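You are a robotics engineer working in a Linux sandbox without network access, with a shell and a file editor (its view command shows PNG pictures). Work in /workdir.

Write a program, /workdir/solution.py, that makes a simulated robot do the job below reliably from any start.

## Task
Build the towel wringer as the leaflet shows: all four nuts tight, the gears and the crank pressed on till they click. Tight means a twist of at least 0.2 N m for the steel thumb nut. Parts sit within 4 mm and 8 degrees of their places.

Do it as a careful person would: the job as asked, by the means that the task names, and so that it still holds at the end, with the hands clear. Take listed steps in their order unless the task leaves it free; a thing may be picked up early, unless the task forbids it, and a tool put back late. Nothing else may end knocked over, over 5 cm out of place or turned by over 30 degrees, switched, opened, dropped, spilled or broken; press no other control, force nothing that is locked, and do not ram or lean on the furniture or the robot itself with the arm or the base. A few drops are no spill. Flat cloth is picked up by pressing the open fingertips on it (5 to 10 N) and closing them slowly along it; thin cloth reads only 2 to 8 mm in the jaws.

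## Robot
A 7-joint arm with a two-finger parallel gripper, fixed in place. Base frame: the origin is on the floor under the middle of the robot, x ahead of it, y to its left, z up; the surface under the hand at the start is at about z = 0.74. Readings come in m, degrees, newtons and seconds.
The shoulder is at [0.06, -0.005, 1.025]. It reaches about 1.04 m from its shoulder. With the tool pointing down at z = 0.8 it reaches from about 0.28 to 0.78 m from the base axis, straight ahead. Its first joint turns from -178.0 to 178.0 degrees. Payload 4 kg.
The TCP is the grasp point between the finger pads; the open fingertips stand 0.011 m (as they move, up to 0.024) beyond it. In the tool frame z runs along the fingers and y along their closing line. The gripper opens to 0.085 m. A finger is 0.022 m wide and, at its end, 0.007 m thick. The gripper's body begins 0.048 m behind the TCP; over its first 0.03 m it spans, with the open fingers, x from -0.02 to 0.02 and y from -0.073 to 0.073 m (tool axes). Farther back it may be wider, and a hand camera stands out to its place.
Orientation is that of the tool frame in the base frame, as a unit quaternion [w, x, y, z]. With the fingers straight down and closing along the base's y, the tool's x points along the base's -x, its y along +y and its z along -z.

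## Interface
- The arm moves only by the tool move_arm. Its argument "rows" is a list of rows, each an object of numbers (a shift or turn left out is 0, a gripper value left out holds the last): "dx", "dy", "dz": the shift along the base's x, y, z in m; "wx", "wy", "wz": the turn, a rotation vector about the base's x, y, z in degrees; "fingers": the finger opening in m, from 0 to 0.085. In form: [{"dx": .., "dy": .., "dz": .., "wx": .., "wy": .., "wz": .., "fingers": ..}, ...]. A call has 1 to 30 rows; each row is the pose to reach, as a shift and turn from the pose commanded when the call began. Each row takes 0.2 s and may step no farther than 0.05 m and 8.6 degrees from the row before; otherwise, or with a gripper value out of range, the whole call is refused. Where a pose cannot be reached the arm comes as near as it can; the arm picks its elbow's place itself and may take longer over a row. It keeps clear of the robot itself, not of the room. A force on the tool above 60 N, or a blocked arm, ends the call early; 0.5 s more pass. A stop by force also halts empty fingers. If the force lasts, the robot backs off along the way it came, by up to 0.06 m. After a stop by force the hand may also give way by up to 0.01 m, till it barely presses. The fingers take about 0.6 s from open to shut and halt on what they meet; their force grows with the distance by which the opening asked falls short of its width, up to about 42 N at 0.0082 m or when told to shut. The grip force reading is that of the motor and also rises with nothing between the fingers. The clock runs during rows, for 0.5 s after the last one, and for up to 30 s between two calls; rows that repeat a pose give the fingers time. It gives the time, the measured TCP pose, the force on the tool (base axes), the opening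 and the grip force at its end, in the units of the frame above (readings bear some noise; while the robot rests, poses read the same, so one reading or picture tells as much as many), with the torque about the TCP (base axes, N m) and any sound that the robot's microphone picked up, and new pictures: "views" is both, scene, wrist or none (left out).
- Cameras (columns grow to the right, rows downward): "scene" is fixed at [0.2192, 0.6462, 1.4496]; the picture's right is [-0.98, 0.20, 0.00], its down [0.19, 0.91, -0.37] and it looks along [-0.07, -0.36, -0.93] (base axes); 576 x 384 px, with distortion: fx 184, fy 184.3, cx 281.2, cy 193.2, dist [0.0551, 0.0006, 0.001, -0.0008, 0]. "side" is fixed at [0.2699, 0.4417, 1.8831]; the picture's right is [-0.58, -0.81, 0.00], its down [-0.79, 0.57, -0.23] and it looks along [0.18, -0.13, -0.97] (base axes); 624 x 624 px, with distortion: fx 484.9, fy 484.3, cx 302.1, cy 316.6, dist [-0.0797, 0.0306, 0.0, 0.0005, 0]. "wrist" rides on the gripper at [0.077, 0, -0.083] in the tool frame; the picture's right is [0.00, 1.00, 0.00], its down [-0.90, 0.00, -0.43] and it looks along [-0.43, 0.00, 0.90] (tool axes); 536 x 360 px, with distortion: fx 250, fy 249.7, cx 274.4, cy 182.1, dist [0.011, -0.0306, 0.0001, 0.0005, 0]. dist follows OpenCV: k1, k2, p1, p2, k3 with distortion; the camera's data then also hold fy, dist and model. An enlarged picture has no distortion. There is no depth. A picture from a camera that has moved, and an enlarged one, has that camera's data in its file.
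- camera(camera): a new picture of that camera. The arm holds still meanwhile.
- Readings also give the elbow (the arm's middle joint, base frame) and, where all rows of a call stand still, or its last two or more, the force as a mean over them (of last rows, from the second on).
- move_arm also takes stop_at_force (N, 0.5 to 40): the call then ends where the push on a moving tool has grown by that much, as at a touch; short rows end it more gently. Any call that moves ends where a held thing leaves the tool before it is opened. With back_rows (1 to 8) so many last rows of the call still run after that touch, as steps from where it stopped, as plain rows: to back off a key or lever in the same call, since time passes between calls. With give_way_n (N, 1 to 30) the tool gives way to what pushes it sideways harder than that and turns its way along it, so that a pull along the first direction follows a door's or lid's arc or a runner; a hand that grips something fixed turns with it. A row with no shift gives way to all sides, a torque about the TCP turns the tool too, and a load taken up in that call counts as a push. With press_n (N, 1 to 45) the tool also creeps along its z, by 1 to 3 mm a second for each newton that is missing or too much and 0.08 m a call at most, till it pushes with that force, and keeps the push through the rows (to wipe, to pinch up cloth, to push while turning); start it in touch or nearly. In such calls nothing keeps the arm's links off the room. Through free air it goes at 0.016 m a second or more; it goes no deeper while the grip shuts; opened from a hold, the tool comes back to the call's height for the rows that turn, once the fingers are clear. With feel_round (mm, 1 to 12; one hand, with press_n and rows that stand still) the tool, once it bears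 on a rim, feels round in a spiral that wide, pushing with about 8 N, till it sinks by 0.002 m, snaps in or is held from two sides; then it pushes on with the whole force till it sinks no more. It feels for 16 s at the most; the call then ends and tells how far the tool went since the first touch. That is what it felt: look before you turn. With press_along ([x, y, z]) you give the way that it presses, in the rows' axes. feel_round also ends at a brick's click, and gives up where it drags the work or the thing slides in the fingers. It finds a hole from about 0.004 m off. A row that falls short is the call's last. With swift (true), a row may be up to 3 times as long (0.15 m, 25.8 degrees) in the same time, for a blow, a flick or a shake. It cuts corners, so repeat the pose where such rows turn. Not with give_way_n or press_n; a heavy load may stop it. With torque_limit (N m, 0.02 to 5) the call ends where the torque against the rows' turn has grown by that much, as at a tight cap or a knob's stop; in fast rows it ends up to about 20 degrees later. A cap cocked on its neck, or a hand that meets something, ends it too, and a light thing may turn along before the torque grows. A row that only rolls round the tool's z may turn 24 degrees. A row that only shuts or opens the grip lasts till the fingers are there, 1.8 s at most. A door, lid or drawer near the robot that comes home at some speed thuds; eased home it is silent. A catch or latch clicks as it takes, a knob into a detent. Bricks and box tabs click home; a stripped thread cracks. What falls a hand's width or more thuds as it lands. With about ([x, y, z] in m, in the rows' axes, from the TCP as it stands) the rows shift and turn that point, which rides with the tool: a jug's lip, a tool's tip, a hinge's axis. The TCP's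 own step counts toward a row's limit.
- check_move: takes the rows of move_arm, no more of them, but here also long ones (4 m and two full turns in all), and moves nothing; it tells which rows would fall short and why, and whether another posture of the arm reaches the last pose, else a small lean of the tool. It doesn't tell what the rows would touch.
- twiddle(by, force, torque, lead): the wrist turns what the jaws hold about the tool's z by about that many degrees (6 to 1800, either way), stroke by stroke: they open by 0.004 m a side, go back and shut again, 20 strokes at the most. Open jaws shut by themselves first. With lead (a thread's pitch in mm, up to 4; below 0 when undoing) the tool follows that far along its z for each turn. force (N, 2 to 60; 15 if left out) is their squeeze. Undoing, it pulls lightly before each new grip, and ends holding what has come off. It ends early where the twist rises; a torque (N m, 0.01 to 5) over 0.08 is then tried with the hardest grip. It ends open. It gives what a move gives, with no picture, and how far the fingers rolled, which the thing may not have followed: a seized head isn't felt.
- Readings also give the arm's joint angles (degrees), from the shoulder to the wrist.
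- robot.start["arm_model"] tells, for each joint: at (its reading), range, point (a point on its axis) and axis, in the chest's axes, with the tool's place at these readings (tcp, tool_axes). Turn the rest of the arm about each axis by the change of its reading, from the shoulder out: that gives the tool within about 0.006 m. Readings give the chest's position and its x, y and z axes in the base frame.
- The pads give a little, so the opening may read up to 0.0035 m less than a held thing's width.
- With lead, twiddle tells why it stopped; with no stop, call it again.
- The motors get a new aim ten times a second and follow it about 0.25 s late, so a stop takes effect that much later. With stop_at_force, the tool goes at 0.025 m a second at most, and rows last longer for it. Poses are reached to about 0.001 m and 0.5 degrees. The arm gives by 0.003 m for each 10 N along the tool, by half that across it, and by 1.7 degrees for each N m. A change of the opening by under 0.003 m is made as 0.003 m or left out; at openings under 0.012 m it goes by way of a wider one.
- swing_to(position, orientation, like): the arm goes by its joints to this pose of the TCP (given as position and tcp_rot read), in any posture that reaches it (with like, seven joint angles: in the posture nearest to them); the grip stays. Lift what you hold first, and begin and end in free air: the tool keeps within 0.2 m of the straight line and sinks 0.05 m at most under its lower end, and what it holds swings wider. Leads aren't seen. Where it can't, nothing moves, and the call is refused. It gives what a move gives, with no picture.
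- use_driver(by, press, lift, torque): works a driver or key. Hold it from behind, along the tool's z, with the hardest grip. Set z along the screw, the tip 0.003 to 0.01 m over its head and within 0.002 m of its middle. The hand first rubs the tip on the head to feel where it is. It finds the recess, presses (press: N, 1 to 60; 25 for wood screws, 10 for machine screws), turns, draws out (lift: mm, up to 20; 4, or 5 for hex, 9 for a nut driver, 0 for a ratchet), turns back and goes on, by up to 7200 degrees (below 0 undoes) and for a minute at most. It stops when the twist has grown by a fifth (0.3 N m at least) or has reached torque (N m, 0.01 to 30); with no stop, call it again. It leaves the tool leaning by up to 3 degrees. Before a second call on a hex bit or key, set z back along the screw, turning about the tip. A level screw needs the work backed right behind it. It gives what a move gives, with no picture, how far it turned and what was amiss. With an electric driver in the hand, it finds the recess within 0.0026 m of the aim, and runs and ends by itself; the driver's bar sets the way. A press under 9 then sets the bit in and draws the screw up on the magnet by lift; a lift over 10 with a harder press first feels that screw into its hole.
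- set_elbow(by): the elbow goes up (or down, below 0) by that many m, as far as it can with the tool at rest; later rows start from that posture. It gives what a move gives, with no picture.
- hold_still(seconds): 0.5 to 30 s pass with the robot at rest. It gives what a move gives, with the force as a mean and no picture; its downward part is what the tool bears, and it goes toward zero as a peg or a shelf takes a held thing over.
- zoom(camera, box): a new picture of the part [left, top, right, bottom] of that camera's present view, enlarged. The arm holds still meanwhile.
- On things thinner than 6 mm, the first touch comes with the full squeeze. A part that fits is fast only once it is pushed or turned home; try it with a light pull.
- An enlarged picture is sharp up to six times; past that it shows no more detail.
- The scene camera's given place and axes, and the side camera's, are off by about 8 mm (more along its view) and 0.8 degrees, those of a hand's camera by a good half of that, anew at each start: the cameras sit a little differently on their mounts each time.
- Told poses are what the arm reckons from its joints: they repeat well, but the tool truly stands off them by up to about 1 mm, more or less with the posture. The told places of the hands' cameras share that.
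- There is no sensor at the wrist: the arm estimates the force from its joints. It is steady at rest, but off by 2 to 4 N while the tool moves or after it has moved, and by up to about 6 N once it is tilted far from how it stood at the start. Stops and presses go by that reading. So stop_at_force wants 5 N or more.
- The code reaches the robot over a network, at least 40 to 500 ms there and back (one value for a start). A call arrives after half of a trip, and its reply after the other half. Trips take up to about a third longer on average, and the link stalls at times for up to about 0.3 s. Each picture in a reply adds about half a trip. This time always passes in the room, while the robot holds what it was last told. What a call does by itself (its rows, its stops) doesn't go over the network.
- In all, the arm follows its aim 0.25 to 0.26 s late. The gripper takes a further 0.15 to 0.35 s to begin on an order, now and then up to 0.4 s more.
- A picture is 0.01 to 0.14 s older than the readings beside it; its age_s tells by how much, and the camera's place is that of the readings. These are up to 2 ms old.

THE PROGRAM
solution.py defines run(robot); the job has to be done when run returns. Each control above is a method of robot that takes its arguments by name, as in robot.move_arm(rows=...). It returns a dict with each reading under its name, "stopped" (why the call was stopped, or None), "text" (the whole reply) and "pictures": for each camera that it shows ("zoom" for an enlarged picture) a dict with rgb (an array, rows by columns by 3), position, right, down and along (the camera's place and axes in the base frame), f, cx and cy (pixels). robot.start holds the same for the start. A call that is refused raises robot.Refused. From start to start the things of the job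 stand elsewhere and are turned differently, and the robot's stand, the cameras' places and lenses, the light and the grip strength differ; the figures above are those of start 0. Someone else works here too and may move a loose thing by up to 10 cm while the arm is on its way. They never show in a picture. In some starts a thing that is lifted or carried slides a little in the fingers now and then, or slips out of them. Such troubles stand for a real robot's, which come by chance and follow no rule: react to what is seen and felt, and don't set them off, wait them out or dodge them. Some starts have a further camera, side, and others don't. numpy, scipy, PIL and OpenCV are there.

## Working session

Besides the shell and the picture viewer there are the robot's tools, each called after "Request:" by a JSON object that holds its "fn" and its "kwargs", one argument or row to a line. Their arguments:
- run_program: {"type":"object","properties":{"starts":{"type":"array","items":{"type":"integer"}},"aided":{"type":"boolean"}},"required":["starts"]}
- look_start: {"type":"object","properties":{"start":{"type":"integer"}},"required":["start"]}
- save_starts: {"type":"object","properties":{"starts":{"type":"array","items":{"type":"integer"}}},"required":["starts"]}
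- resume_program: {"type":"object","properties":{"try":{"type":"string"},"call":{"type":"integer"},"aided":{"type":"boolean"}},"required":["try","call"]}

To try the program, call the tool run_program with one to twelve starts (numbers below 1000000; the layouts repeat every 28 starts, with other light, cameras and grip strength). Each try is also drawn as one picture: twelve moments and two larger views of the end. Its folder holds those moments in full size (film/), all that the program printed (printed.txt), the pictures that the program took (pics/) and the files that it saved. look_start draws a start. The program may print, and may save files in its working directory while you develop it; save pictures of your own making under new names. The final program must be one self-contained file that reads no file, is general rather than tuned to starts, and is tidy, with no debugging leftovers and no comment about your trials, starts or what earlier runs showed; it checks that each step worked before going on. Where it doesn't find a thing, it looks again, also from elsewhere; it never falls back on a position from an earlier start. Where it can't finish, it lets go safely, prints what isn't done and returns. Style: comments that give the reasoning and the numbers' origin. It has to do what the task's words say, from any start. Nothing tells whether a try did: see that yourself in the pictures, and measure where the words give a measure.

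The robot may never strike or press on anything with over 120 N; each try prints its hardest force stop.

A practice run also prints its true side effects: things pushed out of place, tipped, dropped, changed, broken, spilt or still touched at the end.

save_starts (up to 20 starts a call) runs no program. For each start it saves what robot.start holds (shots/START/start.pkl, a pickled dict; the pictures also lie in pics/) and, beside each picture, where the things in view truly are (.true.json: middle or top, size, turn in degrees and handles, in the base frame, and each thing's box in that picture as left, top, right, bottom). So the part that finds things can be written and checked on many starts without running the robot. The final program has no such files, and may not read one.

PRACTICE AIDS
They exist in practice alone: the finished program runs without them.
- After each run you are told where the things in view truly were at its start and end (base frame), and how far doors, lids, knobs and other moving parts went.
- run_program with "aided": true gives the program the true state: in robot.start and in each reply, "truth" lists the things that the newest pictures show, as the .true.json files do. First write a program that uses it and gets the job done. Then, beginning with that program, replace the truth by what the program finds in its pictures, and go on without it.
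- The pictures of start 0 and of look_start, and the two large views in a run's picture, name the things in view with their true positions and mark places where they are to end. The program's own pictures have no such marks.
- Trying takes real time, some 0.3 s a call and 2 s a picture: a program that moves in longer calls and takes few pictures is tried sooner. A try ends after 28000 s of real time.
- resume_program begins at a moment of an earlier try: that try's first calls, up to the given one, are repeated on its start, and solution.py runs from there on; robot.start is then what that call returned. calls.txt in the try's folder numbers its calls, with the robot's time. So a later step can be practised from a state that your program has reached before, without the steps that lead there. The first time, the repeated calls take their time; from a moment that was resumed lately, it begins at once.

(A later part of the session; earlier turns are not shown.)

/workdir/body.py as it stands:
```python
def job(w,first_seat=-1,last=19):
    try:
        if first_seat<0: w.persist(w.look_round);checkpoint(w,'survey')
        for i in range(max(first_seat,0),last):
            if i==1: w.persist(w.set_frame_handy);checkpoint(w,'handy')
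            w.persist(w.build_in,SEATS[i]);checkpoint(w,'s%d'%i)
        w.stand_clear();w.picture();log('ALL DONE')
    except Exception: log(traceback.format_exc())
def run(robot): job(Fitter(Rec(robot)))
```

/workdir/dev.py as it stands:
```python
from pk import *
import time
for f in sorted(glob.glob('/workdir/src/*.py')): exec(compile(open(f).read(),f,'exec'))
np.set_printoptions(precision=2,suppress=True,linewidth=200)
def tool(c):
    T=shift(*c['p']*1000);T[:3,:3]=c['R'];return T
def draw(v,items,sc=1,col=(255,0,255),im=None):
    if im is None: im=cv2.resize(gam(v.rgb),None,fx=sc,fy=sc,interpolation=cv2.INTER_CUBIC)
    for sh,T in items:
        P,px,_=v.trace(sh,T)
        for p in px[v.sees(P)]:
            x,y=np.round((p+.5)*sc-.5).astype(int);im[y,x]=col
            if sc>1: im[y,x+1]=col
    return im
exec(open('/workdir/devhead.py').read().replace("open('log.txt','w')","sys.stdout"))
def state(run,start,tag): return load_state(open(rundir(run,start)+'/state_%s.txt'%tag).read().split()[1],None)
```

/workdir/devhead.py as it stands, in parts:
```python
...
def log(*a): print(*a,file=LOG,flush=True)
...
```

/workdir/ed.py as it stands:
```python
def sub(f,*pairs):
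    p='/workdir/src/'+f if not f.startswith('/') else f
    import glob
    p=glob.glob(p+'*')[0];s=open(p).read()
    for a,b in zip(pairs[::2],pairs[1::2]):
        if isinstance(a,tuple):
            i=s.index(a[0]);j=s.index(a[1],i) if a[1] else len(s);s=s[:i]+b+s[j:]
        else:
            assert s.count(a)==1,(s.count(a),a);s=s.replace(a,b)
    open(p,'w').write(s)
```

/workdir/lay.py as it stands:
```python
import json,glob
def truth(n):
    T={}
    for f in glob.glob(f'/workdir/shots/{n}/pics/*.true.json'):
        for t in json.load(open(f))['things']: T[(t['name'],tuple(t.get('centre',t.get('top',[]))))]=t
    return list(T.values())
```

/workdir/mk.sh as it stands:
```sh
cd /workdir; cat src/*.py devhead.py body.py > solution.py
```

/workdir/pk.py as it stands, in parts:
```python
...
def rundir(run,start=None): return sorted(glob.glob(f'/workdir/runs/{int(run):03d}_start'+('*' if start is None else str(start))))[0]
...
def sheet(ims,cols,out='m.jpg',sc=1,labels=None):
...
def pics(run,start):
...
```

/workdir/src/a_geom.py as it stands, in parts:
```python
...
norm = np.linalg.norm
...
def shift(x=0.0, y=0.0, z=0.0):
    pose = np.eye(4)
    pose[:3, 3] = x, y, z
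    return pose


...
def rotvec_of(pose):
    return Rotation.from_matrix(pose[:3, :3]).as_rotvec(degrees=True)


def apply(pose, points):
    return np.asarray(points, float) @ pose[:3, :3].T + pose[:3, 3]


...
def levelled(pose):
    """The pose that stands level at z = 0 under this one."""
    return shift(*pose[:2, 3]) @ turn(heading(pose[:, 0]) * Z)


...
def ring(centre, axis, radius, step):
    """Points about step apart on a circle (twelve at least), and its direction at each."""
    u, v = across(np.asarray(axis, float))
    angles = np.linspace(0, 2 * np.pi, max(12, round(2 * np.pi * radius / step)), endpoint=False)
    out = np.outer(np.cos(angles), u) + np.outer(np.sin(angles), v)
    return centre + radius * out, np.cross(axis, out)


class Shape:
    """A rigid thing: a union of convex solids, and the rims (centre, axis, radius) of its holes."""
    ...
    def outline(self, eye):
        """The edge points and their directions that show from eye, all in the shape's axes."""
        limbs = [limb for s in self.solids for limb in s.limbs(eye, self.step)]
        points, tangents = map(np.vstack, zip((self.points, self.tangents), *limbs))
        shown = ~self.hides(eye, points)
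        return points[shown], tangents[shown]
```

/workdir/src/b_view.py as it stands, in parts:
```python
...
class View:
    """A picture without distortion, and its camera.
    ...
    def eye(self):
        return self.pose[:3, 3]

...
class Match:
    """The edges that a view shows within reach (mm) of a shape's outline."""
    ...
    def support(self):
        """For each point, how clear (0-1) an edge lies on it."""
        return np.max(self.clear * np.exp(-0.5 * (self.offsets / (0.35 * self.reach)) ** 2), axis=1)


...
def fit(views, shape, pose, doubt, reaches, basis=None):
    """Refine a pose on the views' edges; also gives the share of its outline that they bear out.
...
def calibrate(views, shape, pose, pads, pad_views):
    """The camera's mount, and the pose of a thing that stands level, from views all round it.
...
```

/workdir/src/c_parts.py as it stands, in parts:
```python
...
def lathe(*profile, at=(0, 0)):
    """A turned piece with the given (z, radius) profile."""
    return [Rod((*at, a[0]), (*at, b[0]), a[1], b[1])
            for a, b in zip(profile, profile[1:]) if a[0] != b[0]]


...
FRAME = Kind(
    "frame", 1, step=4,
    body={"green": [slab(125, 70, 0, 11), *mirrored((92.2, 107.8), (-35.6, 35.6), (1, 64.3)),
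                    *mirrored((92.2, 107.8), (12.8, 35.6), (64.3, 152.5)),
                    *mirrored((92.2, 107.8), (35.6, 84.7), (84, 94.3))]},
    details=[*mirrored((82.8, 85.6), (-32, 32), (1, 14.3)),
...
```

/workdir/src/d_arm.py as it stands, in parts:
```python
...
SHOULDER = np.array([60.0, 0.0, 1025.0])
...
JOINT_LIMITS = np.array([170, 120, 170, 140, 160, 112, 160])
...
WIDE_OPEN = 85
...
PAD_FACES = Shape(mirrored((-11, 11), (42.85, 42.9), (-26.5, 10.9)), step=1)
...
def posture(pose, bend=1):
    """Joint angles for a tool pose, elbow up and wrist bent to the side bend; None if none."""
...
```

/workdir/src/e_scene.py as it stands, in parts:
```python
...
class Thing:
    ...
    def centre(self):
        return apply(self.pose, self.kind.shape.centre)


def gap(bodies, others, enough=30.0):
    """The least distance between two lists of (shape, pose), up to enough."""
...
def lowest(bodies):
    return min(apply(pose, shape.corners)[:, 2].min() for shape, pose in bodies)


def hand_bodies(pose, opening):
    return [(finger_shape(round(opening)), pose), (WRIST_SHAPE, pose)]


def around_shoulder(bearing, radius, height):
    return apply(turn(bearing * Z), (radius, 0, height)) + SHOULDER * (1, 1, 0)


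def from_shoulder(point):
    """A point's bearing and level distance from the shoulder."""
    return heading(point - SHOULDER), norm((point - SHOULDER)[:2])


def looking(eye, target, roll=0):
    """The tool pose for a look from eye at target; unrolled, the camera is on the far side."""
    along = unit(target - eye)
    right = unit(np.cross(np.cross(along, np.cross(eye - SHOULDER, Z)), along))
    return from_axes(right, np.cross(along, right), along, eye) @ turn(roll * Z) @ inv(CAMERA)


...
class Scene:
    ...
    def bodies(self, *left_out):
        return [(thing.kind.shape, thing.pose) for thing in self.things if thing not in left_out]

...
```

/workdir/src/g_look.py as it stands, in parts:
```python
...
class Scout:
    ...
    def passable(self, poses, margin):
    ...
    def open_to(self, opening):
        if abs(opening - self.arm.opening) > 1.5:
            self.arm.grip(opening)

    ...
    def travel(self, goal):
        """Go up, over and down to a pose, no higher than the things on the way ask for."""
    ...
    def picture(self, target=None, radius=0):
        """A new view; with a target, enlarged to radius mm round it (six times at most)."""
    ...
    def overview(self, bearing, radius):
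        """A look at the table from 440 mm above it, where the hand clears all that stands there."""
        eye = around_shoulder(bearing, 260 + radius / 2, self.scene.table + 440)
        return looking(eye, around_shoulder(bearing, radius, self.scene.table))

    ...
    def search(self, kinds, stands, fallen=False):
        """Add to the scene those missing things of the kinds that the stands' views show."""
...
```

```bash
cd /workdir && python - <<'E'
from ed import sub
sub('a_','from scipy import ndimage\nfrom scipy.spatial.transform','from scipy.spatial import ConvexHull\nfrom scipy.spatial.transform')
sub('c_','UPPER_ROLLER: Shape(lathe((115, 5), (124, 5)), step=1)}','UPPER_ROLLER: Shape(lathe((120, 5), (124, 5)), step=1)}',
'''    spots = spots[norm(spots - SHOULDER, axis=1) < 1200]
''','''    out = norm((spots - SHOULDER)[:, :2], axis=1)
    spots = spots[(out > 245) & (out < 1150)]      # past the robot's own stand, and not too far
''')
sub('d_','JOINT_LIMITS = np.array([170, 120, 170, 140, 160, 112, 160])\nSTRAIGHTEST_ELBOW = 12\n',
'''JOINT_LIMITS = np.array([93, 120, 170, 140, 167, 112, 167])     # the first: short of the mast
STRAIGHTEST_ELBOW = 12
STEEPEST_UPPER_ARM = 6      # upright, the first and third joints wander against each other
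''',
'''    return joints if np.all(np.abs(joints) <= JOINT_LIMITS) else None
''','''    # Bent the other way, the wrist is kept near straight: getting farther takes a wide sweep.
    fits = np.all(np.abs(joints) <= JOINT_LIMITS) and shoulder > STEEPEST_UPPER_ARM and joints[5] > -45
    return joints if fits else None
''','''    return (np.sum((joints / JOINT_LIMITS) ** 6)''','''    return (np.sum((joints / JOINT_LIMITS) ** 8)''')
sub('e_','''def lowest(bodies):
    return min(apply(pose, shape.corners)[:, 2].min() for shape, pose in bodies)
''','''def depth_in(outline, points):
    """How far inside a convex outline on the table each point is."""
    return -np.max(points[:, :2] @ outline.equations[:, :2].T + outline.equations[:, 2], axis=1)
''','''        self.extent = None      # the outline of where the kit lay at first
''','''        self.extent = None      # the outline of where the kit lay at first
        self.bounds = None      # the outline that the hand keeps within, for fear of walls

    def fence(self):
        centres = np.array([thing.centre for thing in self.things])
        self.extent = ConvexHull(np.vstack([ring(at, Z, 1, np.inf)[0] for at in centres])[:, :2])
        self.bounds = ConvexHull(np.vstack([ring(SHOULDER, Z, 420, 50)[0]] + [
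            ring(at, Z, 160, 50)[0] for at in centres])[:, :2])
''','''        return gap(bodies, self.bodies(*left_out) + self.fixtures,
                   min(enough, lowest(bodies) - self.table))
''','''        corners = np.vstack([apply(pose, shape.corners) for shape, pose in bodies])
        if self.bounds:
            enough = min(enough, depth_in(self.bounds, corners).min())
        return gap(bodies, self.bodies(*left_out) + self.fixtures,
                   min(enough, corners[:, 2].min() - self.table))
''')
sub('f_','''    spots = [around_shoulder(bearing, radius, scene.table)
             for bearing in range(-120, 121, 4) for radius in range(400, 641, 30)]
    spots = np.array([spot for spot in spots
                      if cv2.pointPolygonTest(scene.extent, tuple(spot[:2]), True) > 15])
''','''    spots = np.array([around_shoulder(bearing, radius, scene.table)
                      for bearing in range(-88, 89, 4) for radius in range(400, 641, 30)])
    spots = spots[depth_in(scene.extent, spots) > 15]
''')
sub('g_','''        eye = around_shoulder(bearing, 260 + radius / 2, self.scene.table + 440)
''','''        eye = around_shoulder(np.clip(bearing, -88, 88), 410 + 0.29 * radius, self.scene.table + 440)
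''','''        for count, bearing in enumerate((-10, 25, 60, 95, -45, -80)):
''','''        for bearing, enough in ((25, 0.55), (60, 0.3), (-10, 0.2), (-45, 0.12), (-75, 0.12)):
''','''            if count >= 2 and score > 0.12:''','''            if score > enough:''',
'''            eye = around_shoulder(bearing + aside, max(420, radius - nearer), self.scene.table + 420)
            joints = posture(looking(eye, middle, roll))
            if joints is not None:
''','''            eyes = [around_shoulder(bearing + share * aside, max(420, radius - nearer) + out,
                                    self.scene.table + 420)
                    for share in (1, 0.7, 0.4) for out in (0, 30, 60, 90)]
            postures = [posture(looking(eye, middle, share * roll)) for share in (1, 0.6) for eye in eyes]
            joints = next((joints for joints in postures if joints is not None), None)
            if joints is not None:
''','''            score = min(score, max(shown))
''','''            score *= max(shown) > min(shown) + 0.1
''',('        rounds = ([(aside, 420)','                self.search(kinds, stands, fallen)'),'''        rounds = ([(aside, 420) for aside in (-66, -44, -22, 0, 22, 44)]
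                  + [(aside, 700) for aside in (32, 10, -12, -36)],
                  [(aside, 620) for aside in (-55, -25, 0, 20)]
                  + [(aside, 350) for aside in (33, 11, -11, -33, -55)])
        for places in rounds:
            if self.missing(kinds):
                stands = self.look_from([(bearing + aside, out) for aside, out in places])
''','''    def missing(self''','''    def look_from(self, places):
        """The stands (tool pose, view) of overviews at those (bearing, radius) that can be got at."""
        stands = []
        for pose in itertools.starmap(self.overview, places):
            if posture(pose) is not None and self.passable([pose], 18):
                self.travel(pose)
                self.open_to(WIDE_OPEN)
                stands.append((self.arm.pose, self.picture()))
        return stands

    def missing(self''')
sub('h_',('        stands = []\n','        self.search([thing.kind]'),'''        stands = self.look_from([(bearing + aside, np.clip(radius - 40, 400, 720))
                                 for aside in (12, -8)])
''')
sub('i_','''        scene.extent = cv2.convexHull(np.float32([thing.centre[:2] for thing in scene.things]))
''','''        scene.fence()
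''','''                self.open_to(WIDE_OPEN)
                self.survey''','''                self.survey''')
E
grep -n "ndimage\|lowest" src/*.py; cat > t.py <<'E'
from dev import *
from lay import truth
w=state(26,0,'survey')
for b in (0,88,100,111):print([posture(w.overview(b,r)) for r in (350,420,700)])
for n in range(28):
    m=[np.array(t['centre'])*1e3 for t in truth(n) if 'frame' in t['name']][0];m[2]=850;bearing,radius=from_shoulder(m);o=[]
    for aside, nearer, roll in ((24, 90, 0), (0, 80, 75), (0, 30, 0), (-24, 90, 0), (0, 80, -75)):
        eyes = [around_shoulder(bearing + share * aside, max(420, radius - nearer) + out,1160) for share in (1, 0.7, 0.4) for out in (0, 30, 60, 90)]
        ps = [posture(looking(eye, m, share * roll)) for share in (1, 0.6) for eye in eyes]
        o.append(next((i for i,p in enumerate(ps) if p is not None),None))
    print(n,o,end='; ')
E
python t.py
```

```text
src/c_parts.py:36:    is round). It is laid out turned by laid, with its lowest point raised over the table; tipped
[array([ 0.  , 13.99,  0.  , 82.4 , -0.  , 78.36,  0.  ]), array([ 0.  , 13.96,  0.  , 84.48, -0.  , 70.4 ,  0.  ]), array([ 0.  , 16.91,  0.  , 93.93, -0.  , 32.57,  0.  ])]
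[array([88.  , 13.99,  0.  , 82.4 , -0.  , 78.36,  0.  ]), array([88.  , 13.96,  0.  , 84.48, -0.  , 70.4 , -0.  ]), array([88.  , 16.91,  0.  , 93.93,  0.  , 32.57, -0.  ])]
[array([84.41, 14.47,  0.  , 81.84, -8.33, 79.66,  1.33]), array([ 83.56,  14.59,   0.  ,  83.78, -11.08,  72.3 ,   3.15]), array([ 80.81,  18.2 ,   0.  ,  92.44, -32.61,  40.27,  24.26])]
[array([ 81.66,  15.66,   0.  ,  80.35, -14.72,  82.86,   1.43]), array([ 80.31,  16.1 ,   0.  ,  81.88, -19.05,  76.76,   3.9 ]), array([ 76.29,  20.79,   0.  ,  88.73, -44.83,  53.13,  27.76])]
0 [2, 0, 1, 2, 0]; 1 [0, 0, 0, 0, 0]; 2 [8, 0, 0, 0, 0]; 3 [0, 0, 0, 0, 0]; 4 [0, 0, 0, 0, 0]; 5 [3, 0, 0, 0, 0]; 6 [4, 0, 0, 0, 0]; 7 [0, 0, 0, 0, 0]; 8 [0, 0, 0, 0, 0]; 9 [3, 0, 0, 0, 0]; 10 [0, 0, 0, 0, 0]; 11 [0, 0, 0, 0, 0]; 12 [6, 0, 0, 0, 0]; 13 [1, 0, 0, 0, 0]; 14 [1, 0, 0, 1, 0]; 15 [7, 0, 1, 2, 0]; 16 [0, 0, 0, 0, 0]; 17 [2, 0, 2, 2, 0]; 18 [0, 0, 0, 0, 0]; 19 [2, 0, 3, 2, 0]; 20 [4, 0, 0, 0, 0]; 21 [7, 0, 1, 2, 0]; 22 [0, 0, 0, 0, 0]; 23 [0, 0, 0, 0, 0]; 24 [0, 0, 0, 0, 0]; 25 [1, 0, 0, 1, 0]; 26 [2, 0, 3, 2, 0]; 27 [2, 0, 2, 2, 0]; 
```

```bash
cd /workdir && sh mk.sh && echo "def run(robot): job(Fitter(Rec(robot)),-1,0)" >> solution.py
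```

```text
(no output)
```

Request:
{"fn": "run_program", "kwargs": {
  "starts": [5,6,7,8,9,10,11,12,13,14,15],
  "aided": true
}}

```text
start 5: the program ran to its end; ended at 231 s after 116 calls; force stops 0; side effects: none; picture: runs/027_start5/film.png
truly, at the start (base frame, m): wringer frame middle [0.397, 0.479, 0.841], turned -75.0 degrees; drip pan middle [0.247, 0.3, 0.751], turned -57.0 degrees; bearing block middle [0.546, 0.233, 0.753], turned -80.0 degrees; pressure saddle middle [0.396, 0.158, 0.752], turned -152.0 degrees; coil spring middle [0.746, 0.093, 0.753], turned -20.0 degrees; bearing block middle [0.749, 0.158, 0.753], turned 163.0 degrees; pressure saddle middle [0.469, 0.167, 0.752], turned -3.0 degrees; coil spring middle [0.572, 0.197, 0.753], turned -41.0 degrees; lower roller middle [0.034, 0.523, 0.768], turned -136.0 degrees; upper roller middle [0.085, 0.585, 0.768], turned -136.0 degrees; feed board middle [0.19, 0.719, 0.762], turned -57.0 degrees; feed board middle [0.254, 0.76, 0.762], turned -57.0 degrees; bridge middle [0.643, 0.313, 0.762], turned -42.0 degrees; steel thumb nut middle [0.439, 0.22, 0.747], turned -121.0 degrees; steel thumb nut middle [0.6, 0.407, 0.747], turned 174.0 degrees; steel thumb nut middle [0.486, 0.293, 0.747], turned -150.0 degrees
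truly, at the end (base frame, m): wringer frame middle [0.397, 0.479, 0.841], turned -75.0 degrees; drip pan middle [0.247, 0.3, 0.751], turned -57.0 degrees; bearing block middle [0.546, 0.233, 0.753], turned -80.0 degrees; pressure saddle middle [0.396, 0.158, 0.752], turned -152.0 degrees; coil spring middle [0.746, 0.093, 0.753], turned -20.0 degrees; bearing block middle [0.749, 0.158, 0.753], turned 163.0 degrees; pressure saddle middle [0.469, 0.167, 0.752], turned -3.0 degrees; coil spring middle [0.572, 0.197, 0.753], turned -41.0 degrees; lower roller middle [0.034, 0.523, 0.768], turned -136.0 degrees; upper roller middle [0.085, 0.585, 0.768], turned -136.0 degrees; feed board middle [0.19, 0.719, 0.762], turned -57.0 degrees; feed board middle [0.254, 0.76, 0.762], turned -57.0 degrees; bridge middle [0.643, 0.313, 0.762], turned -42.0 degrees; steel thumb nut middle [0.439, 0.22, 0.747], turned -121.0 degrees; steel thumb nut middle [0.6, 0.407, 0.747], turned 174.0 degrees; steel thumb nut middle [0.486, 0.293, 0.747], turned -150.0 degrees

start 6: the program ran to its end; ended at 198 s after 81 calls; force stops 0; side effects: none; picture: runs/027_start6/film.png
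truly, at the start (base frame, m): wringer frame middle [0.374, 0.548, 0.841], turned -136.0 degrees; drip pan middle [0.238, 0.365, 0.751], turned -52.0 degrees; bearing block middle [0.746, 0.169, 0.753], turned -115.0 degrees; pressure saddle middle [0.611, 0.236, 0.752], turned -115.0 degrees; coil spring middle [0.422, 0.293, 0.753], turned 151.0 degrees; bearing block middle [0.495, 0.148, 0.753], turned 151.0 degrees; pressure saddle middle [0.483, 0.353, 0.752], turned -94.0 degrees; coil spring middle [0.384, 0.213, 0.753], turned -148.0 degrees; lower roller middle [0.035, 0.628, 0.768], turned -117.0 degrees; upper roller middle [0.065, 0.703, 0.768], turned -118.0 degrees; feed board middle [0.235, 0.742, 0.762], turned -26.0 degrees; feed board middle [0.269, 0.81, 0.762], turned -26.0 degrees; bridge middle [0.624, 0.369, 0.762], turned -44.0 degrees; steel thumb nut middle [0.569, 0.293, 0.747], turned 146.0 degrees; steel thumb nut middle [0.665, 0.599, 0.747], turned 69.0 degrees; steel thumb nut middle [0.391, 0.339, 0.747], turned 5.0 degrees
truly, at the end (base frame, m): wringer frame middle [0.374, 0.548, 0.841], turned -136.0 degrees; drip pan middle [0.238, 0.365, 0.751], turned -52.0 degrees; bearing block middle [0.746, 0.169, 0.753], turned -115.0 degrees; pressure saddle middle [0.611, 0.236, 0.752], turned -115.0 degrees; coil spring middle [0.422, 0.293, 0.753], turned 151.0 degrees; bearing block middle [0.495, 0.148, 0.753], turned 151.0 degrees; pressure saddle middle [0.483, 0.353, 0.752], turned -94.0 degrees; coil spring middle [0.384, 0.213, 0.753], turned -148.0 degrees; lower roller middle [0.035, 0.628, 0.768], turned -117.0 degrees; upper roller middle [0.065, 0.703, 0.768], turned -118.0 degrees; feed board middle [0.235, 0.742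, 0.762], turned -26.0 degrees; feed board middle [0.269, 0.81, 0.762], turned -26.0 degrees; bridge middle [0.624, 0.369, 0.762], turned -44.0 degrees; steel thumb nut middle [0.569, 0.293, 0.747], turned 146.0 degrees; steel thumb nut middle [0.665, 0.599, 0.747], turned 69.0 degrees; steel thumb nut middle [0.391, 0.339, 0.747], turned 5.0 degrees

start 7: the program ran to its end; ended at 227 s after 93 calls; force stops 0; side effects: none; picture: runs/027_start7/film.png
truly, at the start (base frame, m): wringer frame middle [0.618, 0.182, 0.841], turned 138.0 degrees; drip pan middle [0.389, 0.217, 0.751], turned -88.0 degrees; bearing block middle [0.339, -0.212, 0.753], turned 21.0 degrees; pressure saddle middle [0.562, -0.083, 0.752], turned -85.0 degrees; coil spring middle [0.472, -0.124, 0.753], turned 109.0 degrees; bearing block middle [0.734, -0.025, 0.753], turned 6.0 degrees; pressure saddle middle [0.629, -0.003, 0.752], turned 111.0 degrees; coil spring middle [0.381, -0.275, 0.753], turned -33.0 degrees; lower roller middle [0.43, 0.487, 0.768], turned -179.0 degrees; upper roller middle [0.511, 0.496, 0.768], turned -180.0 degrees; feed board middle [0.632, 0.482, 0.762], turned -79.0 degrees; feed board middle [0.706, 0.497, 0.762], turned -79.0 degrees; bridge middle [0.665, -0.15, 0.762], turned -90.0 degrees; steel thumb nut middle [0.396, -0.363, 0.747], turned -149.0 degrees; steel thumb nut middle [0.536, -0.037, 0.747], turned 35.0 degrees; steel thumb nut middle [0.36, -0.16, 0.747], turned 78.0 degrees
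truly, at the end (base frame, m): wringer frame middle [0.618, 0.182, 0.841], turned 138.0 degrees; drip pan middle [0.389, 0.217, 0.751], turned -88.0 degrees; bearing block middle [0.339, -0.212, 0.753], turned 21.0 degrees; pressure saddle middle [0.562, -0.083, 0.752], turned -85.0 degrees; coil spring middle [0.472, -0.124, 0.753], turned 109.0 degrees; bearing block middle [0.734, -0.025, 0.753], turned 6.0 degrees; pressure saddle middle [0.629, -0.003, 0.752], turned 111.0 degrees; coil spring middle [0.381, -0.275, 0.753], turned -33.0 degrees; lower roller middle [0.43, 0.487, 0.768], turned -179.0 degrees; upper roller middle [0.511, 0.496, 0.768], turned -180.0 degrees; feed board middle [0.632, 0.482, 0.762], turned -79.0 degrees; feed board middle [0.706, 0.497, 0.762], turned -79.0 degrees; bridge middle [0.665, -0.15, 0.762], turned -90.0 degrees; steel thumb nut middle [0.396, -0.363, 0.747], turned -149.0 degrees; steel thumb nut middle [0.536, -0.037, 0.747], turned 35.0 degrees; steel thumb nut middle [0.36, -0.16, 0.747], turned 78.0 degrees

start 8: the program ran to its end; ended at 210 s after 92 calls; force stops 0; side effects: none; picture: runs/027_start8/film.png
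truly, at the start (base frame, m): wringer frame middle [0.583, 0.232, 0.841], turned -90.0 degrees; drip pan middle [0.32, 0.301, 0.751], turned 83.0 degrees; bearing block middle [0.505, -0.009, 0.753], turned -30.0 degrees; pressure saddle middle [0.461, 0.108, 0.752], turned -125.0 degrees; coil spring middle [0.499, -0.08, 0.753], turned -110.0 degrees; bearing block middle [0.63, -0.244, 0.753], turned -103.0 degrees; pressure saddle middle [0.387, -0.059, 0.752], turned 144.0 degrees; coil spring middle [0.312, 0.132, 0.753], turned -93.0 degrees; lower roller middle [0.38, 0.546, 0.768], turned -178.0 degrees; upper roller middle [0.459, 0.557, 0.768], turned -179.0 degrees; feed board middle [0.574, 0.578, 0.762], turned -66.0 degrees; feed board middle [0.644, 0.609, 0.762], turned -66.0 degrees; bridge middle [0.642, -0.051, 0.762], turned -102.0 degrees; steel thumb nut middle [0.453, 0.309, 0.747], turned -158.0 degrees; steel thumb nut middle [0.33, -0.124, 0.747], turned 50.0 degrees; steel thumb nut middle [0.428, -0.219, 0.747], turned -161.0 degrees
truly, at the end (base frame, m): wringer frame middle [0.583, 0.232, 0.841], turned -90.0 degrees; drip pan middle [0.32, 0.301, 0.751], turned 83.0 degrees; bearing block middle [0.505, -0.009, 0.753], turned -30.0 degrees; pressure saddle middle [0.461, 0.108, 0.752], turned -125.0 degrees; coil spring middle [0.499, -0.08, 0.753], turned -110.0 degrees; bearing block middle [0.63, -0.244, 0.753], turned -103.0 degrees; pressure saddle middle [0.387, -0.059, 0.752], turned 144.0 degrees; coil spring middle [0.312, 0.132, 0.753], turned -93.0 degrees; lower roller middle [0.38, 0.546, 0.768], turned -178.0 degrees; upper roller middle [0.459, 0.557, 0.768], turned -179.0 degrees; feed board middle [0.574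, 0.578, 0.762], turned -66.0 degrees; feed board middle [0.644, 0.609, 0.762], turned -66.0 degrees; bridge middle [0.642, -0.051, 0.762], turned -102.0 degrees; steel thumb nut middle [0.453, 0.309, 0.747], turned -158.0 degrees; steel thumb nut middle [0.33, -0.124, 0.747], turned 50.0 degrees; steel thumb nut middle [0.428, -0.219, 0.747], turned -161.0 degrees

start 9: the program ran to its end; ended at 209 s after 93 calls; force stops 0; side effects: none; picture: runs/027_start9/film.png
truly, at the start (base frame, m): wringer frame middle [0.395, 0.488, 0.841], turned 132.0 degrees; drip pan middle [0.214, 0.385, 0.751], turned -75.0 degrees; bearing block middle [0.514, 0.199, 0.753], turned 159.0 degrees; pressure saddle middle [0.634, 0.029, 0.752], turned -144.0 degrees; coil spring middle [0.792, 0.147, 0.753], turned -63.0 degrees; bearing block middle [0.401, 0.102, 0.753], turned 20.0 degrees; pressure saddle middle [0.46, 0.232, 0.752], turned 123.0 degrees; coil spring middle [0.556, -0.029, 0.753], turned -127.0 degrees; lower roller middle [0.02, 0.581, 0.768], turned -142.0 degrees; upper roller middle [0.078, 0.636, 0.768], turned -143.0 degrees; feed board middle [0.159, 0.696, 0.762], turned -51.0 degrees; feed board middle [0.218, 0.744, 0.762], turned -51.0 degrees; bridge middle [0.682, 0.334, 0.762], turned -48.0 degrees; steel thumb nut middle [0.47, 0.061, 0.747], turned -67.0 degrees; steel thumb nut middle [0.368, 0.327, 0.747], turned -98.0 degrees; steel thumb nut middle [0.541, 0.256, 0.747], turned 27.0 degrees
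truly, at the end (base frame, m): wringer frame middle [0.395, 0.488, 0.841], turned 132.0 degrees; drip pan middle [0.214, 0.385, 0.751], turned -75.0 degrees; bearing block middle [0.514, 0.199, 0.753], turned 159.0 degrees; pressure saddle middle [0.634, 0.029, 0.752], turned -144.0 degrees; coil spring middle [0.792, 0.147, 0.753], turned -63.0 degrees; bearing block middle [0.401, 0.102, 0.753], turned 20.0 degrees; pressure saddle middle [0.46, 0.232, 0.752], turned 123.0 degrees; coil spring middle [0.556, -0.029, 0.753], turned -127.0 degrees; lower roller middle [0.02, 0.581, 0.768], turned -142.0 degrees; upper roller middle [0.078, 0.636, 0.768], turned -143.0 degrees; feed board middle [0.159, 0.696, 0.762], turned -51.0 degrees; feed board middle [0.218, 0.744, 0.762], turned -51.0 degrees; bridge middle [0.682, 0.334, 0.762], turned -48.0 degrees; steel thumb nut middle [0.47, 0.061, 0.747], turned -67.0 degrees; steel thumb nut middle [0.368, 0.327, 0.747], turned -98.0 degrees; steel thumb nut middle [0.541, 0.256, 0.747], turned 27.0 degrees

start 10: the program ran to its end; ended at 195 s after 83 calls; force stops 0; side effects: none; picture: runs/027_start10/film.png
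truly, at the start (base frame, m): wringer frame middle [0.585, 0.282, 0.841], turned -1.0 degrees; drip pan middle [0.367, 0.224, 0.751], turned -86.0 degrees; bearing block middle [0.579, -0.209, 0.753], turned -162.0 degrees; pressure saddle middle [0.756, 0.148, 0.752], turned -27.0 degrees; coil spring middle [0.355, 0.102, 0.753], turned -67.0 degrees; bearing block middle [0.344, -0.064, 0.753], turned -180.0 degrees; pressure saddle middle [0.366, -0.001, 0.752], turned -79.0 degrees; coil spring middle [0.691, 0.116, 0.753], turned 84.0 degrees; lower roller middle [0.393, 0.505, 0.768], turned 179.0 degrees; upper roller middle [0.473, 0.512, 0.768], turned 178.0 degrees; feed board middle [0.693, 0.515, 0.762], turned -82.0 degrees; feed board middle [0.768, 0.525, 0.762], turned -82.0 degrees; bridge middle [0.667, -0.058, 0.762], turned -84.0 degrees; steel thumb nut middle [0.675, -0.223, 0.747], turned -7.0 degrees; steel thumb nut middle [0.483, 0.085, 0.747], turned -39.0 degrees; steel thumb nut middle [0.408, -0.322, 0.747], turned -161.0 degrees
truly, at the end (base frame, m): wringer frame middle [0.585, 0.282, 0.841], turned -1.0 degrees; drip pan middle [0.367, 0.224, 0.751], turned -86.0 degrees; bearing block middle [0.579, -0.209, 0.753], turned -162.0 degrees; pressure saddle middle [0.756, 0.148, 0.752], turned -27.0 degrees; coil spring middle [0.355, 0.102, 0.753], turned -67.0 degrees; bearing block middle [0.344, -0.064, 0.753], turned -180.0 degrees; pressure saddle middle [0.366, -0.001, 0.752], turned -79.0 degrees; coil spring middle [0.691, 0.116, 0.753], turned 84.0 degrees; lower roller middle [0.393, 0.505, 0.768], turned 179.0 degrees; upper roller middle [0.473, 0.512, 0.768], turned 178.0 degrees; feed board middle [0.693,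 0.515, 0.762], turned -82.0 degrees; feed board middle [0.768, 0.525, 0.762], turned -82.0 degrees; bridge middle [0.667, -0.058, 0.762], turned -84.0 degrees; steel thumb nut middle [0.675, -0.223, 0.747], turned -7.0 degrees; steel thumb nut middle [0.483, 0.085, 0.747], turned -39.0 degrees; steel thumb nut middle [0.408, -0.322, 0.747], turned -161.0 degrees

start 11: the program ran to its end; ended at 180 s after 82 calls; force stops 0; side effects: none; picture: runs/027_start11/film.png
truly, at the start (base frame, m): wringer frame middle [0.594, 0.223, 0.841], turned -1.0 degrees; drip pan middle [0.376, 0.211, 0.751], turned 71.0 degrees; bearing block middle [0.553, -0.177, 0.753], turned -162.0 degrees; pressure saddle middle [0.352, -0.073, 0.752], turned 98.0 degrees; coil spring middle [0.546, 0.091, 0.753], turned 61.0 degrees; bearing block middle [0.712, 0.028, 0.753], turned 55.0 degrees; pressure saddle middle [0.598, 0.099, 0.752], turned 85.0 degrees; coil spring middle [0.369, -0.007, 0.753], turned 28.0 degrees; lower roller middle [0.418, 0.458, 0.768], turned 174.0 degrees; upper roller middle [0.499, 0.458, 0.768], turned 173.0 degrees; feed board middle [0.646, 0.488, 0.762], turned -87.0 degrees; feed board middle [0.722, 0.492, 0.762], turned -87.0 degrees; bridge middle [0.694, -0.135, 0.762], turned -81.0 degrees; steel thumb nut middle [0.359, 0.067, 0.747], turned 43.0 degrees; steel thumb nut middle [0.794, -0.244, 0.747], turned 144.0 degrees; steel thumb nut middle [0.399, -0.278, 0.747], turned 162.0 degrees
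truly, at the end (base frame, m): wringer frame middle [0.594, 0.223, 0.841], turned -1.0 degrees; drip pan middle [0.376, 0.211, 0.751], turned 71.0 degrees; bearing block middle [0.553, -0.177, 0.753], turned -162.0 degrees; pressure saddle middle [0.352, -0.073, 0.752], turned 98.0 degrees; coil spring middle [0.546, 0.091, 0.753], turned 61.0 degrees; bearing block middle [0.712, 0.028, 0.753], turned 55.0 degrees; pressure saddle middle [0.598, 0.099, 0.752], turned 85.0 degrees; coil spring middle [0.369, -0.007, 0.753], turned 28.0 degrees; lower roller middle [0.418, 0.458, 0.768], turned 174.0 degrees; upper roller middle [0.499, 0.458, 0.768], turned 173.0 degrees; feed board middle [0.646, 0.488, 0.762], turned -87.0 degrees; feed board middle [0.722, 0.492, 0.762], turned -87.0 degrees; bridge middle [0.694, -0.135, 0.762], turned -81.0 degrees; steel thumb nut middle [0.359, 0.067, 0.747], turned 43.0 degrees; steel thumb nut middle [0.794, -0.244, 0.747], turned 144.0 degrees; steel thumb nut middle [0.399, -0.278, 0.747], turned 162.0 degrees

start 12: the program ran to its end; ended at 185 s after 82 calls; force stops 0; side effects: none; picture: runs/027_start12/film.png
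truly, at the start (base frame, m): wringer frame middle [0.335, 0.549, 0.841], turned -130.0 degrees; drip pan middle [0.168, 0.448, 0.751], turned -36.0 degrees; bearing block middle [0.476, 0.28, 0.753], turned 87.0 degrees; pressure saddle middle [0.427, 0.377, 0.752], turned 53.0 degrees; coil spring middle [0.492, 0.428, 0.753], turned 28.0 degrees; bearing block middle [0.522, 0.132, 0.753], turned -43.0 degrees; pressure saddle middle [0.443, 0.172, 0.752], turned 177.0 degrees; coil spring middle [0.256, 0.361, 0.753], turned 36.0 degrees; lower roller middle [0.009, 0.657, 0.768], turned -130.0 degrees; upper roller middle [0.054, 0.724, 0.768], turned -131.0 degrees; feed board middle [0.153, 0.817, 0.762], turned -38.0 degrees; feed board middle [0.2, 0.877, 0.762], turned -38.0 degrees; bridge middle [0.618, 0.408, 0.762], turned -46.0 degrees; steel thumb nut middle [0.728, 0.41, 0.747], turned 20.0 degrees; steel thumb nut middle [0.295, 0.335, 0.747], turned 119.0 degrees; steel thumb nut middle [0.399, 0.306, 0.747], turned -97.0 degrees
truly, at the end (base frame, m): wringer frame middle [0.335, 0.549, 0.841], turned -130.0 degrees; drip pan middle [0.168, 0.448, 0.751], turned -36.0 degrees; bearing block middle [0.476, 0.28, 0.753], turned 87.0 degrees; pressure saddle middle [0.427, 0.377, 0.752], turned 53.0 degrees; coil spring middle [0.492, 0.428, 0.753], turned 28.0 degrees; bearing block middle [0.522, 0.132, 0.753], turned -43.0 degrees; pressure saddle middle [0.443, 0.172, 0.752], turned 177.0 degrees; coil spring middle [0.256, 0.361, 0.753], turned 36.0 degrees; lower roller middle [0.009, 0.657, 0.768], turned -130.0 degrees; upper roller middle [0.054, 0.724, 0.768], turned -131.0 degrees; feed board middle [0.153, 0.817, 0.762], turned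 -38.0 degrees; feed board middle [0.2, 0.877, 0.762], turned -38.0 degrees; bridge middle [0.618, 0.408, 0.762], turned -46.0 degrees; steel thumb nut middle [0.728, 0.41, 0.747], turned 20.0 degrees; steel thumb nut middle [0.295, 0.335, 0.747], turned 119.0 degrees; steel thumb nut middle [0.399, 0.306, 0.747], turned -97.0 degrees

start 13: the program ran to its end; ended at 186 s after 82 calls; force stops 0; side effects: none; picture: runs/027_start13/film.png
truly, at the start (base frame, m): wringer frame middle [0.444, 0.495, 0.841], turned -135.0 degrees; drip pan middle [0.423, 0.233, 0.751], turned -135.0 degrees; bearing block middle [0.664, 0.09, 0.753], turned 129.0 degrees; pressure saddle middle [0.633, 0.439, 0.752], turned -80.0 degrees; coil spring middle [0.569, 0.288, 0.753], turned 15.0 degrees; bearing block middle [0.514, 0.189, 0.753], turned -60.0 degrees; pressure saddle middle [0.476, 0.118, 0.752], turned -86.0 degrees; coil spring middle [0.542, 0.232, 0.753], turned -131.0 degrees; lower roller middle [0.099, 0.529, 0.768], turned -149.0 degrees; upper roller middle [0.163, 0.578, 0.768], turned -150.0 degrees; feed board middle [0.225, 0.672, 0.762], turned -51.0 degrees; feed board middle [0.284, 0.72, 0.762], turned -51.0 degrees; bridge middle [0.747, 0.173, 0.762], turned -43.0 degrees; steel thumb nut middle [0.328, 0.334, 0.747], turned 72.0 degrees; steel thumb nut middle [0.532, 0.081, 0.747], turned -25.0 degrees; steel thumb nut middle [0.768, 0.323, 0.747], turned -115.0 degrees
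truly, at the end (base frame, m): wringer frame middle [0.444, 0.495, 0.841], turned -135.0 degrees; drip pan middle [0.423, 0.233, 0.751], turned -135.0 degrees; bearing block middle [0.664, 0.09, 0.753], turned 129.0 degrees; pressure saddle middle [0.633, 0.439, 0.752], turned -80.0 degrees; coil spring middle [0.569, 0.288, 0.753], turned 15.0 degrees; bearing block middle [0.514, 0.189, 0.753], turned -60.0 degrees; pressure saddle middle [0.476, 0.118, 0.752], turned -86.0 degrees; coil spring middle [0.542, 0.232, 0.753], turned -131.0 degrees; lower roller middle [0.099, 0.529, 0.768], turned -149.0 degrees; upper roller middle [0.163, 0.578, 0.768], turned -150.0 degrees; feed board middle [0.225, 0.672, 0.762], turned -51.0 degrees; feed board middle [0.284, 0.72, 0.762], turned -51.0 degrees; bridge middle [0.747, 0.173, 0.762], turned -43.0 degrees; steel thumb nut middle [0.328, 0.334, 0.747], turned 72.0 degrees; steel thumb nut middle [0.532, 0.081, 0.747], turned -25.0 degrees; steel thumb nut middle [0.768, 0.323, 0.747], turned -115.0 degrees

start 14: the program ran to its end; ended at 176 s after 83 calls; force stops 0; side effects: none; picture: runs/027_start14/film.png
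truly, at the start (base frame, m): wringer frame middle [0.565, 0.224, 0.841], turned 1.0 degrees; drip pan middle [0.367, 0.135, 0.751], turned -89.0 degrees; bearing block middle [0.335, -0.19, 0.753], turned -179.0 degrees; pressure saddle middle [0.449, -0.401, 0.752], turned -17.0 degrees; coil spring middle [0.433, -0.021, 0.753], turned -42.0 degrees; bearing block middle [0.567, 0.011, 0.753], turned -161.0 degrees; pressure saddle middle [0.572, -0.3, 0.752], turned -110.0 degrees; coil spring middle [0.448, 0.043, 0.753], turned 138.0 degrees; lower roller middle [0.371, 0.451, 0.768], turned -168.0 degrees; upper roller middle [0.448, 0.476, 0.768], turned -169.0 degrees; feed board middle [0.535, 0.473, 0.762], turned -90.0 degrees; feed board middle [0.611, 0.473, 0.762], turned -90.0 degrees; bridge middle [0.656, -0.146, 0.762], turned -95.0 degrees; steel thumb nut middle [0.363, -0.356, 0.747], turned 135.0 degrees; steel thumb nut middle [0.309, -0.286, 0.747], turned 88.0 degrees; steel thumb nut middle [0.572, -0.135, 0.747], turned 154.0 degrees
truly, at the end (base frame, m): wringer frame middle [0.565, 0.224, 0.841], turned 1.0 degrees; drip pan middle [0.367, 0.135, 0.751], turned -89.0 degrees; bearing block middle [0.335, -0.19, 0.753], turned -179.0 degrees; pressure saddle middle [0.449, -0.401, 0.752], turned -17.0 degrees; coil spring middle [0.433, -0.021, 0.753], turned -42.0 degrees; bearing block middle [0.567, 0.011, 0.753], turned -161.0 degrees; pressure saddle middle [0.572, -0.3, 0.752], turned -110.0 degrees; coil spring middle [0.448, 0.043, 0.753], turned 138.0 degrees; lower roller middle [0.371, 0.451, 0.768], turned -168.0 degrees; upper roller middle [0.448, 0.476, 0.768], turned -169.0 degrees; feed board middle [0.535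, 0.473, 0.762], turned -90.0 degrees; feed board middle [0.611, 0.473, 0.762], turned -90.0 degrees; bridge middle [0.656, -0.146, 0.762], turned -95.0 degrees; steel thumb nut middle [0.363, -0.356, 0.747], turned 135.0 degrees; steel thumb nut middle [0.309, -0.286, 0.747], turned 88.0 degrees; steel thumb nut middle [0.572, -0.135, 0.747], turned 154.0 degrees

start 15: the program ran to its end; ended at 227 s after 82 calls; force stops 0; side effects: none; picture: runs/027_start15/film.png
truly, at the start (base frame, m): wringer frame middle [0.346, 0.431, 0.841], turned -45.0 degrees; drip pan middle [0.258, 0.261, 0.751], turned -42.0 degrees; bearing block middle [0.344, 0.609, 0.753], turned -32.0 degrees; pressure saddle middle [0.478, 0.54, 0.752], turned 58.0 degrees; coil spring middle [0.443, 0.056, 0.753], turned 141.0 degrees; bearing block middle [0.715, 0.254, 0.753], turned 129.0 degrees; pressure saddle middle [0.26, 0.351, 0.752], turned -8.0 degrees; coil spring middle [0.542, 0.491, 0.753], turned 62.0 degrees; lower roller middle [0.055, 0.545, 0.768], turned -139.0 degrees; upper roller middle [0.111, 0.603, 0.768], turned -140.0 degrees; feed board middle [0.226, 0.766, 0.762], turned -63.0 degrees; feed board middle [0.294, 0.8, 0.762], turned -63.0 degrees; bridge middle [0.573, 0.266, 0.762], turned -49.0 degrees; steel thumb nut middle [0.569, 0.1, 0.747], turned 33.0 degrees; steel thumb nut middle [0.476, 0.127, 0.747], turned 64.0 degrees; steel thumb nut middle [0.406, 0.24, 0.747], turned -125.0 degrees
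truly, at the end (base frame, m): wringer frame middle [0.346, 0.431, 0.841], turned -45.0 degrees; drip pan middle [0.258, 0.261, 0.751], turned -42.0 degrees; bearing block middle [0.344, 0.609, 0.753], turned -32.0 degrees; pressure saddle middle [0.478, 0.54, 0.752], turned 58.0 degrees; coil spring middle [0.443, 0.056, 0.753], turned 141.0 degrees; bearing block middle [0.715, 0.254, 0.753], turned 129.0 degrees; pressure saddle middle [0.26, 0.351, 0.752], turned -8.0 degrees; coil spring middle [0.542, 0.491, 0.753], turned 62.0 degrees; lower roller middle [0.055, 0.545, 0.768], turned -139.0 degrees; upper roller middle [0.111, 0.603, 0.768], turned -140.0 degrees; feed board middle [0.226, 0.766, 0.762], turned -63.0 degrees; feed board middle [0.294, 0.8, 0.762], turned -63.0 degrees; bridge middle [0.573, 0.266, 0.762], turned -49.0 degrees; steel thumb nut middle [0.569, 0.1, 0.747], turned 33.0 degrees; steel thumb nut middle [0.476, 0.127, 0.747], turned 64.0 degrees; steel thumb nut middle [0.406, 0.24, 0.747], turned -125.0 degrees
```

```bash
cd /workdir; for d in runs/027*; do echo $d $(grep -c REFUSED $d/log.txt); grep -E "^(frame|mount|missing|==|TROUBLE|Trace|.*Error|ends)" $d/log.txt | cut -c1-120 | paste -sd' '; done
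```

```text
runs/027_start10 0
frame 0.41866562 frame 0.41866562 mount [ 0.83 -6.75  9.69] [-0.46 -0.09  0.34] [585.   282.61 740.42] -0.595244637561074 0.5685720203015867 10 ends [0.06 0.46] ends [0.01 0.51] missing [] == checkpoint survey call 81 real 520
runs/027_start11 0
frame 0.4960378 frame 0.4960378 mount [ 3.17  0.22 -9.62] [-0.07  0.4  -0.26] [593.03 223.02 739.51] 178.72918469242964 0.5466625666493007 10 ends [0.05 0.4 ] ends [0.01 0.5 ] missing [] == checkpoint survey call 80 real 509
runs/027_start12 1
frame 0.23002848 frame 0.33608693 mount [-0.32 -1.1  -3.14] [ 0.15 -0.16  0.09] [335.1  548.63 738.75] 50.07316229616314 0.4809952672953055 10 ends [0.01 0.31] ends [0.   0.53] missing [] == checkpoint survey call 80 real 524
runs/027_start13 1
frame 0.38519362 frame 0.38519362 mount [-0.1   1.05 -3.74] [-0.08 -0.38  0.2 ] [445.02 493.97 738.79] 44.859781589574375 0.5099962471263119 10 ends [0.01 0.47] ends [0.   0.33] missing [] == checkpoint survey call 80 real 532
runs/027_start14 0
frame 0.44281825 frame 0.44281825 mount [ 1.68  2.82 -3.93] [ 0.16  0.39 -0.32] [565.16 223.16 739.98] 0.8999998272051642 0.5729780328471369 10 ends [0.   0.21] ends [0.   0.51] missing [] == checkpoint survey call 81 real 463
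runs/027_start15 0
frame 0.29334438 frame 0.48374927 mount [-3.83 -0.38  0.4 ] [ 0.15 -0.1  -0.08] [344.69 431.66 740.21] 135.1242754869404 0.6133645575153962 10 ends [0.01 0.43] ends [0.   0.58] missing [] == checkpoint survey call 80 real 526
runs/027_start5 0
frame 0.45900872 frame 0.51227653 mount [-0.5  -3.89 -0.78] [-0.35  0.08 -0.08] [397.07 479.22 740.45] 104.6379831569503 0.5620594516476491 10 ends [0.01 0.4 ] ends [0.01 0.55] missing ['thumb nut'] == checkpoint survey call 114 real 541
runs/027_start6 0
frame 0.3464131 frame 0.4073167 mount [ 6.65 -0.16 -2.59] [-0.09 -0.46  0.4 ] [376.44 548.39 739.91] 43.4333501903906 0.5201404733819052 10 ends [0.02 0.31] ends [0.   0.48] missing [] == checkpoint survey call 79 real 534
runs/027_start7 0
frame 0.5395337 frame 0.5395337 mount [ 2.13 -0.67 -3.21] [ 0.42  0.34 -0.19] [618.31 181.91 740.03] 138.0436110781256 0.5674247855495927 10 ends [0.   0.22] ends [0.   0.55] missing [] == checkpoint survey call 91 real 522
runs/027_start8 0
frame 0.51858383 frame 0.51858383 mount [ 2.21 -1.63 -8.48] [-0.4  -0.51  0.26] [583.17 231.63 740.12] 90.497590353424 0.6188521250348201 10 ends [0.  0.3] ends [0.   0.63] missing [] == checkpoint survey call 90 real 526
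runs/027_start9 0
frame 0.39198828 frame 0.47271907 mount [-0.74 -1.56 -3.45] [-0.11  0.23  0.01] [394.24 487.24 740.62] 132.19129764612467 0.5833843741432779 10 ends [0.   0.34] ends [0.   0.63] missing [] == checkpoint survey call 91 real 535
```

```bash
cd /workdir && cat > cal.py <<'E'
from dev import *
import re
def calviews(run,n):
    P=pics(run,n);w=state(run,n,'survey');L=open(rundir(run,n)+'/log.txt').read().split('\n')
    k=[i for i,l in enumerate(L) if l.startswith('mount')][0]
    I=[int(l.split()[-1]) for l in L[:k] if ' zoom pic' in l];views=[];pads=[]
    for j,i in enumerate(I):
        v=View(P[i],np.eye(4),w.white)
        if j%3==0: pads.append((v,tool(P[i])))
        else: v.hand=hand_bodies(tool(P[i]),85)[:1];views.append(v)
    return w,views,pads
E
cat > t.py <<'E'
from cal import *
ims=[]
for n in (12,13):
    w,views,pads=calviews(27,n)
    for v in views+[p[0] for p in pads]:v.pose=v.told@w.mount
    print(n,[round(float(Match(v,FRAME.shape,w.scene.frame.pose,1.2).support().mean()),2) for v in views],[round(float(Match(v,PAD_FACES,T,.6).support().mean()),2) for v,T in pads])
    if n==12: ims=[draw(v,[(FRAME.shape,w.scene.frame.pose)]) for v in views]+[draw(v,[(PAD_FACES,T)]) for v,T in pads[:2]]
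    for v in views+[p[0] for p in pads]:v.pose=v.told
    m,p=calibrate(views,FRAME.shape,shift(z=740)@levelled(w.scene.frame.pose),PAD_FACES,pads)
    print(m[:3,3],rotvec_of(m),p[:3,3],fit(views,FRAME.shape,p,(1,1,1,.02,.02,1),(1,))[1])
sheet(ims,4,sc=.85)
E
python t.py; sed -n 1,32p runs/027_start12/log.txt | grep -v zoom | cut -c1-220
```

```text
12 [0.31, 0.32, 0.63, 0.55, 0.58, 0.49, 0.33, 0.44, 0.57, 0.6] [0.55, 0.51, 0.54, 0.66, 0.23]
[-0.32 -1.1  -3.14] [ 0.15 -0.16  0.09] [335.13 548.56 739.25] 0.48090290252354845
13 [0.33, 0.51, 0.59, 0.59, 0.54, 0.56, 0.42, 0.42, 0.6, 0.56] [0.68, 0.43, 0.34, 0.52, 0.72]
[-0.1   1.05 -3.74] [-0.08 -0.38  0.2 ] [444.96 493.94 739.22] 0.5099616468471764
  #1 camera pic 0
  #2 move_arm {'rows': 1} t 1.1 [ 213.9  418.5 1077.4] F [0.2, -0.2, -0.2] w 85.1 0.2 q [72, 18, 3, 78, -1, 83, 111]  {'mean force': [0.09, -0.02, -0.14]}
  #3 swing_to {'like': [25.0, 14.23, 0.0, 88.02, 0.0, 57.64, -0.0]} t 7.5 [ 528.8  218.5 1075.8] F [-1.3, -0.8, -0.6] w 85.1 0.0 q [26, 14, 1, 88, -1, 58, 0]  
  #4 camera pic 1
frame 0.23002848
  #5 swing_to {'like': [60.0, 14.23, 0.0, 88.02, -0.0, 57.64, 0.0]} t 10.7 [ 318.2  448.  1075.4] F [-1.3, -2.8, -0.5] w 85.1 0.0 q [59, 14, -2, 88, 1, 58, -1]  
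  #6 camera pic 2
frame 0.33608693
  #7 swing_to {'like': [92.6, 13.59, 0.0, 103.63, 49.36, 46.25, -37.86]} REFUSED it found no way there; nothing moved
  #8 move_arm {'rows': 6} t 13.9 [ 206.4  509.  1062.9] F [0.3, -2.3, 0.9] w 85.1 0.0 q [84, 14, -10, 103, 52, 48, -39]  
  #12 swing_to {'like': [82.74, 24.43, 0.0, 82.75, 33.57, 65.48, -110.32]} t 19.1 [ 281.5  504.  1052.7] F [-0.7, -0.8, 0.3] w 85.1 0.1 q [84, 24, 2, 83, 33, 65, -110]  
  #16 swing_to {'like': [62.89, 14.69, 0.0, 97.23, 0.0, 37.14, -0.0]} t 26.3 [ 314.   496.4 1049.7] F [0.0, -2.9, 0.8] w 85.1 0.0 q [61, 15, -2, 97, 1, 37, -1]  
  #20 swing_to {'like': [21.41, 11.94, 0.0, 109.35, -60.46, 52.44, 47.28]} t 31.1 [ 404.5  364.6 1071.9] F [-1.4, -2.7, 0.5] w 85.1 0.0 q [20, 12, -1, 109, -60, 52, 47]  
  #24 swing_to {'like': [43.04, 24.43, 0.0, 82.75, -33.57, 65.48, 110.32]} t 35.9 [ 339.2  474.3 1052.9] F [0.6, -2.5, 0.8] w 85.1 0.2 q [41, 24, -2, 83, -33, 65, 110]  
mount [-0.32 -1.1  -3.14] [ 0.15 -0.16  0.09] [335.1  548.63 738.75] 50.07316229616314 0.4809952672953055 10
  #28 swing_to {'like': [-2.63, 13.99, 0.0, 84.66, -0.0, 70.2, -0.0]} t 45.5 [ 531.5  -21.6 1082.7] F [-0.4, -1.2, -0.4] w 85.1 0.0 q [-2, 14, 2, 85, -1, 70, 0]  
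  #29 camera pic 18
```

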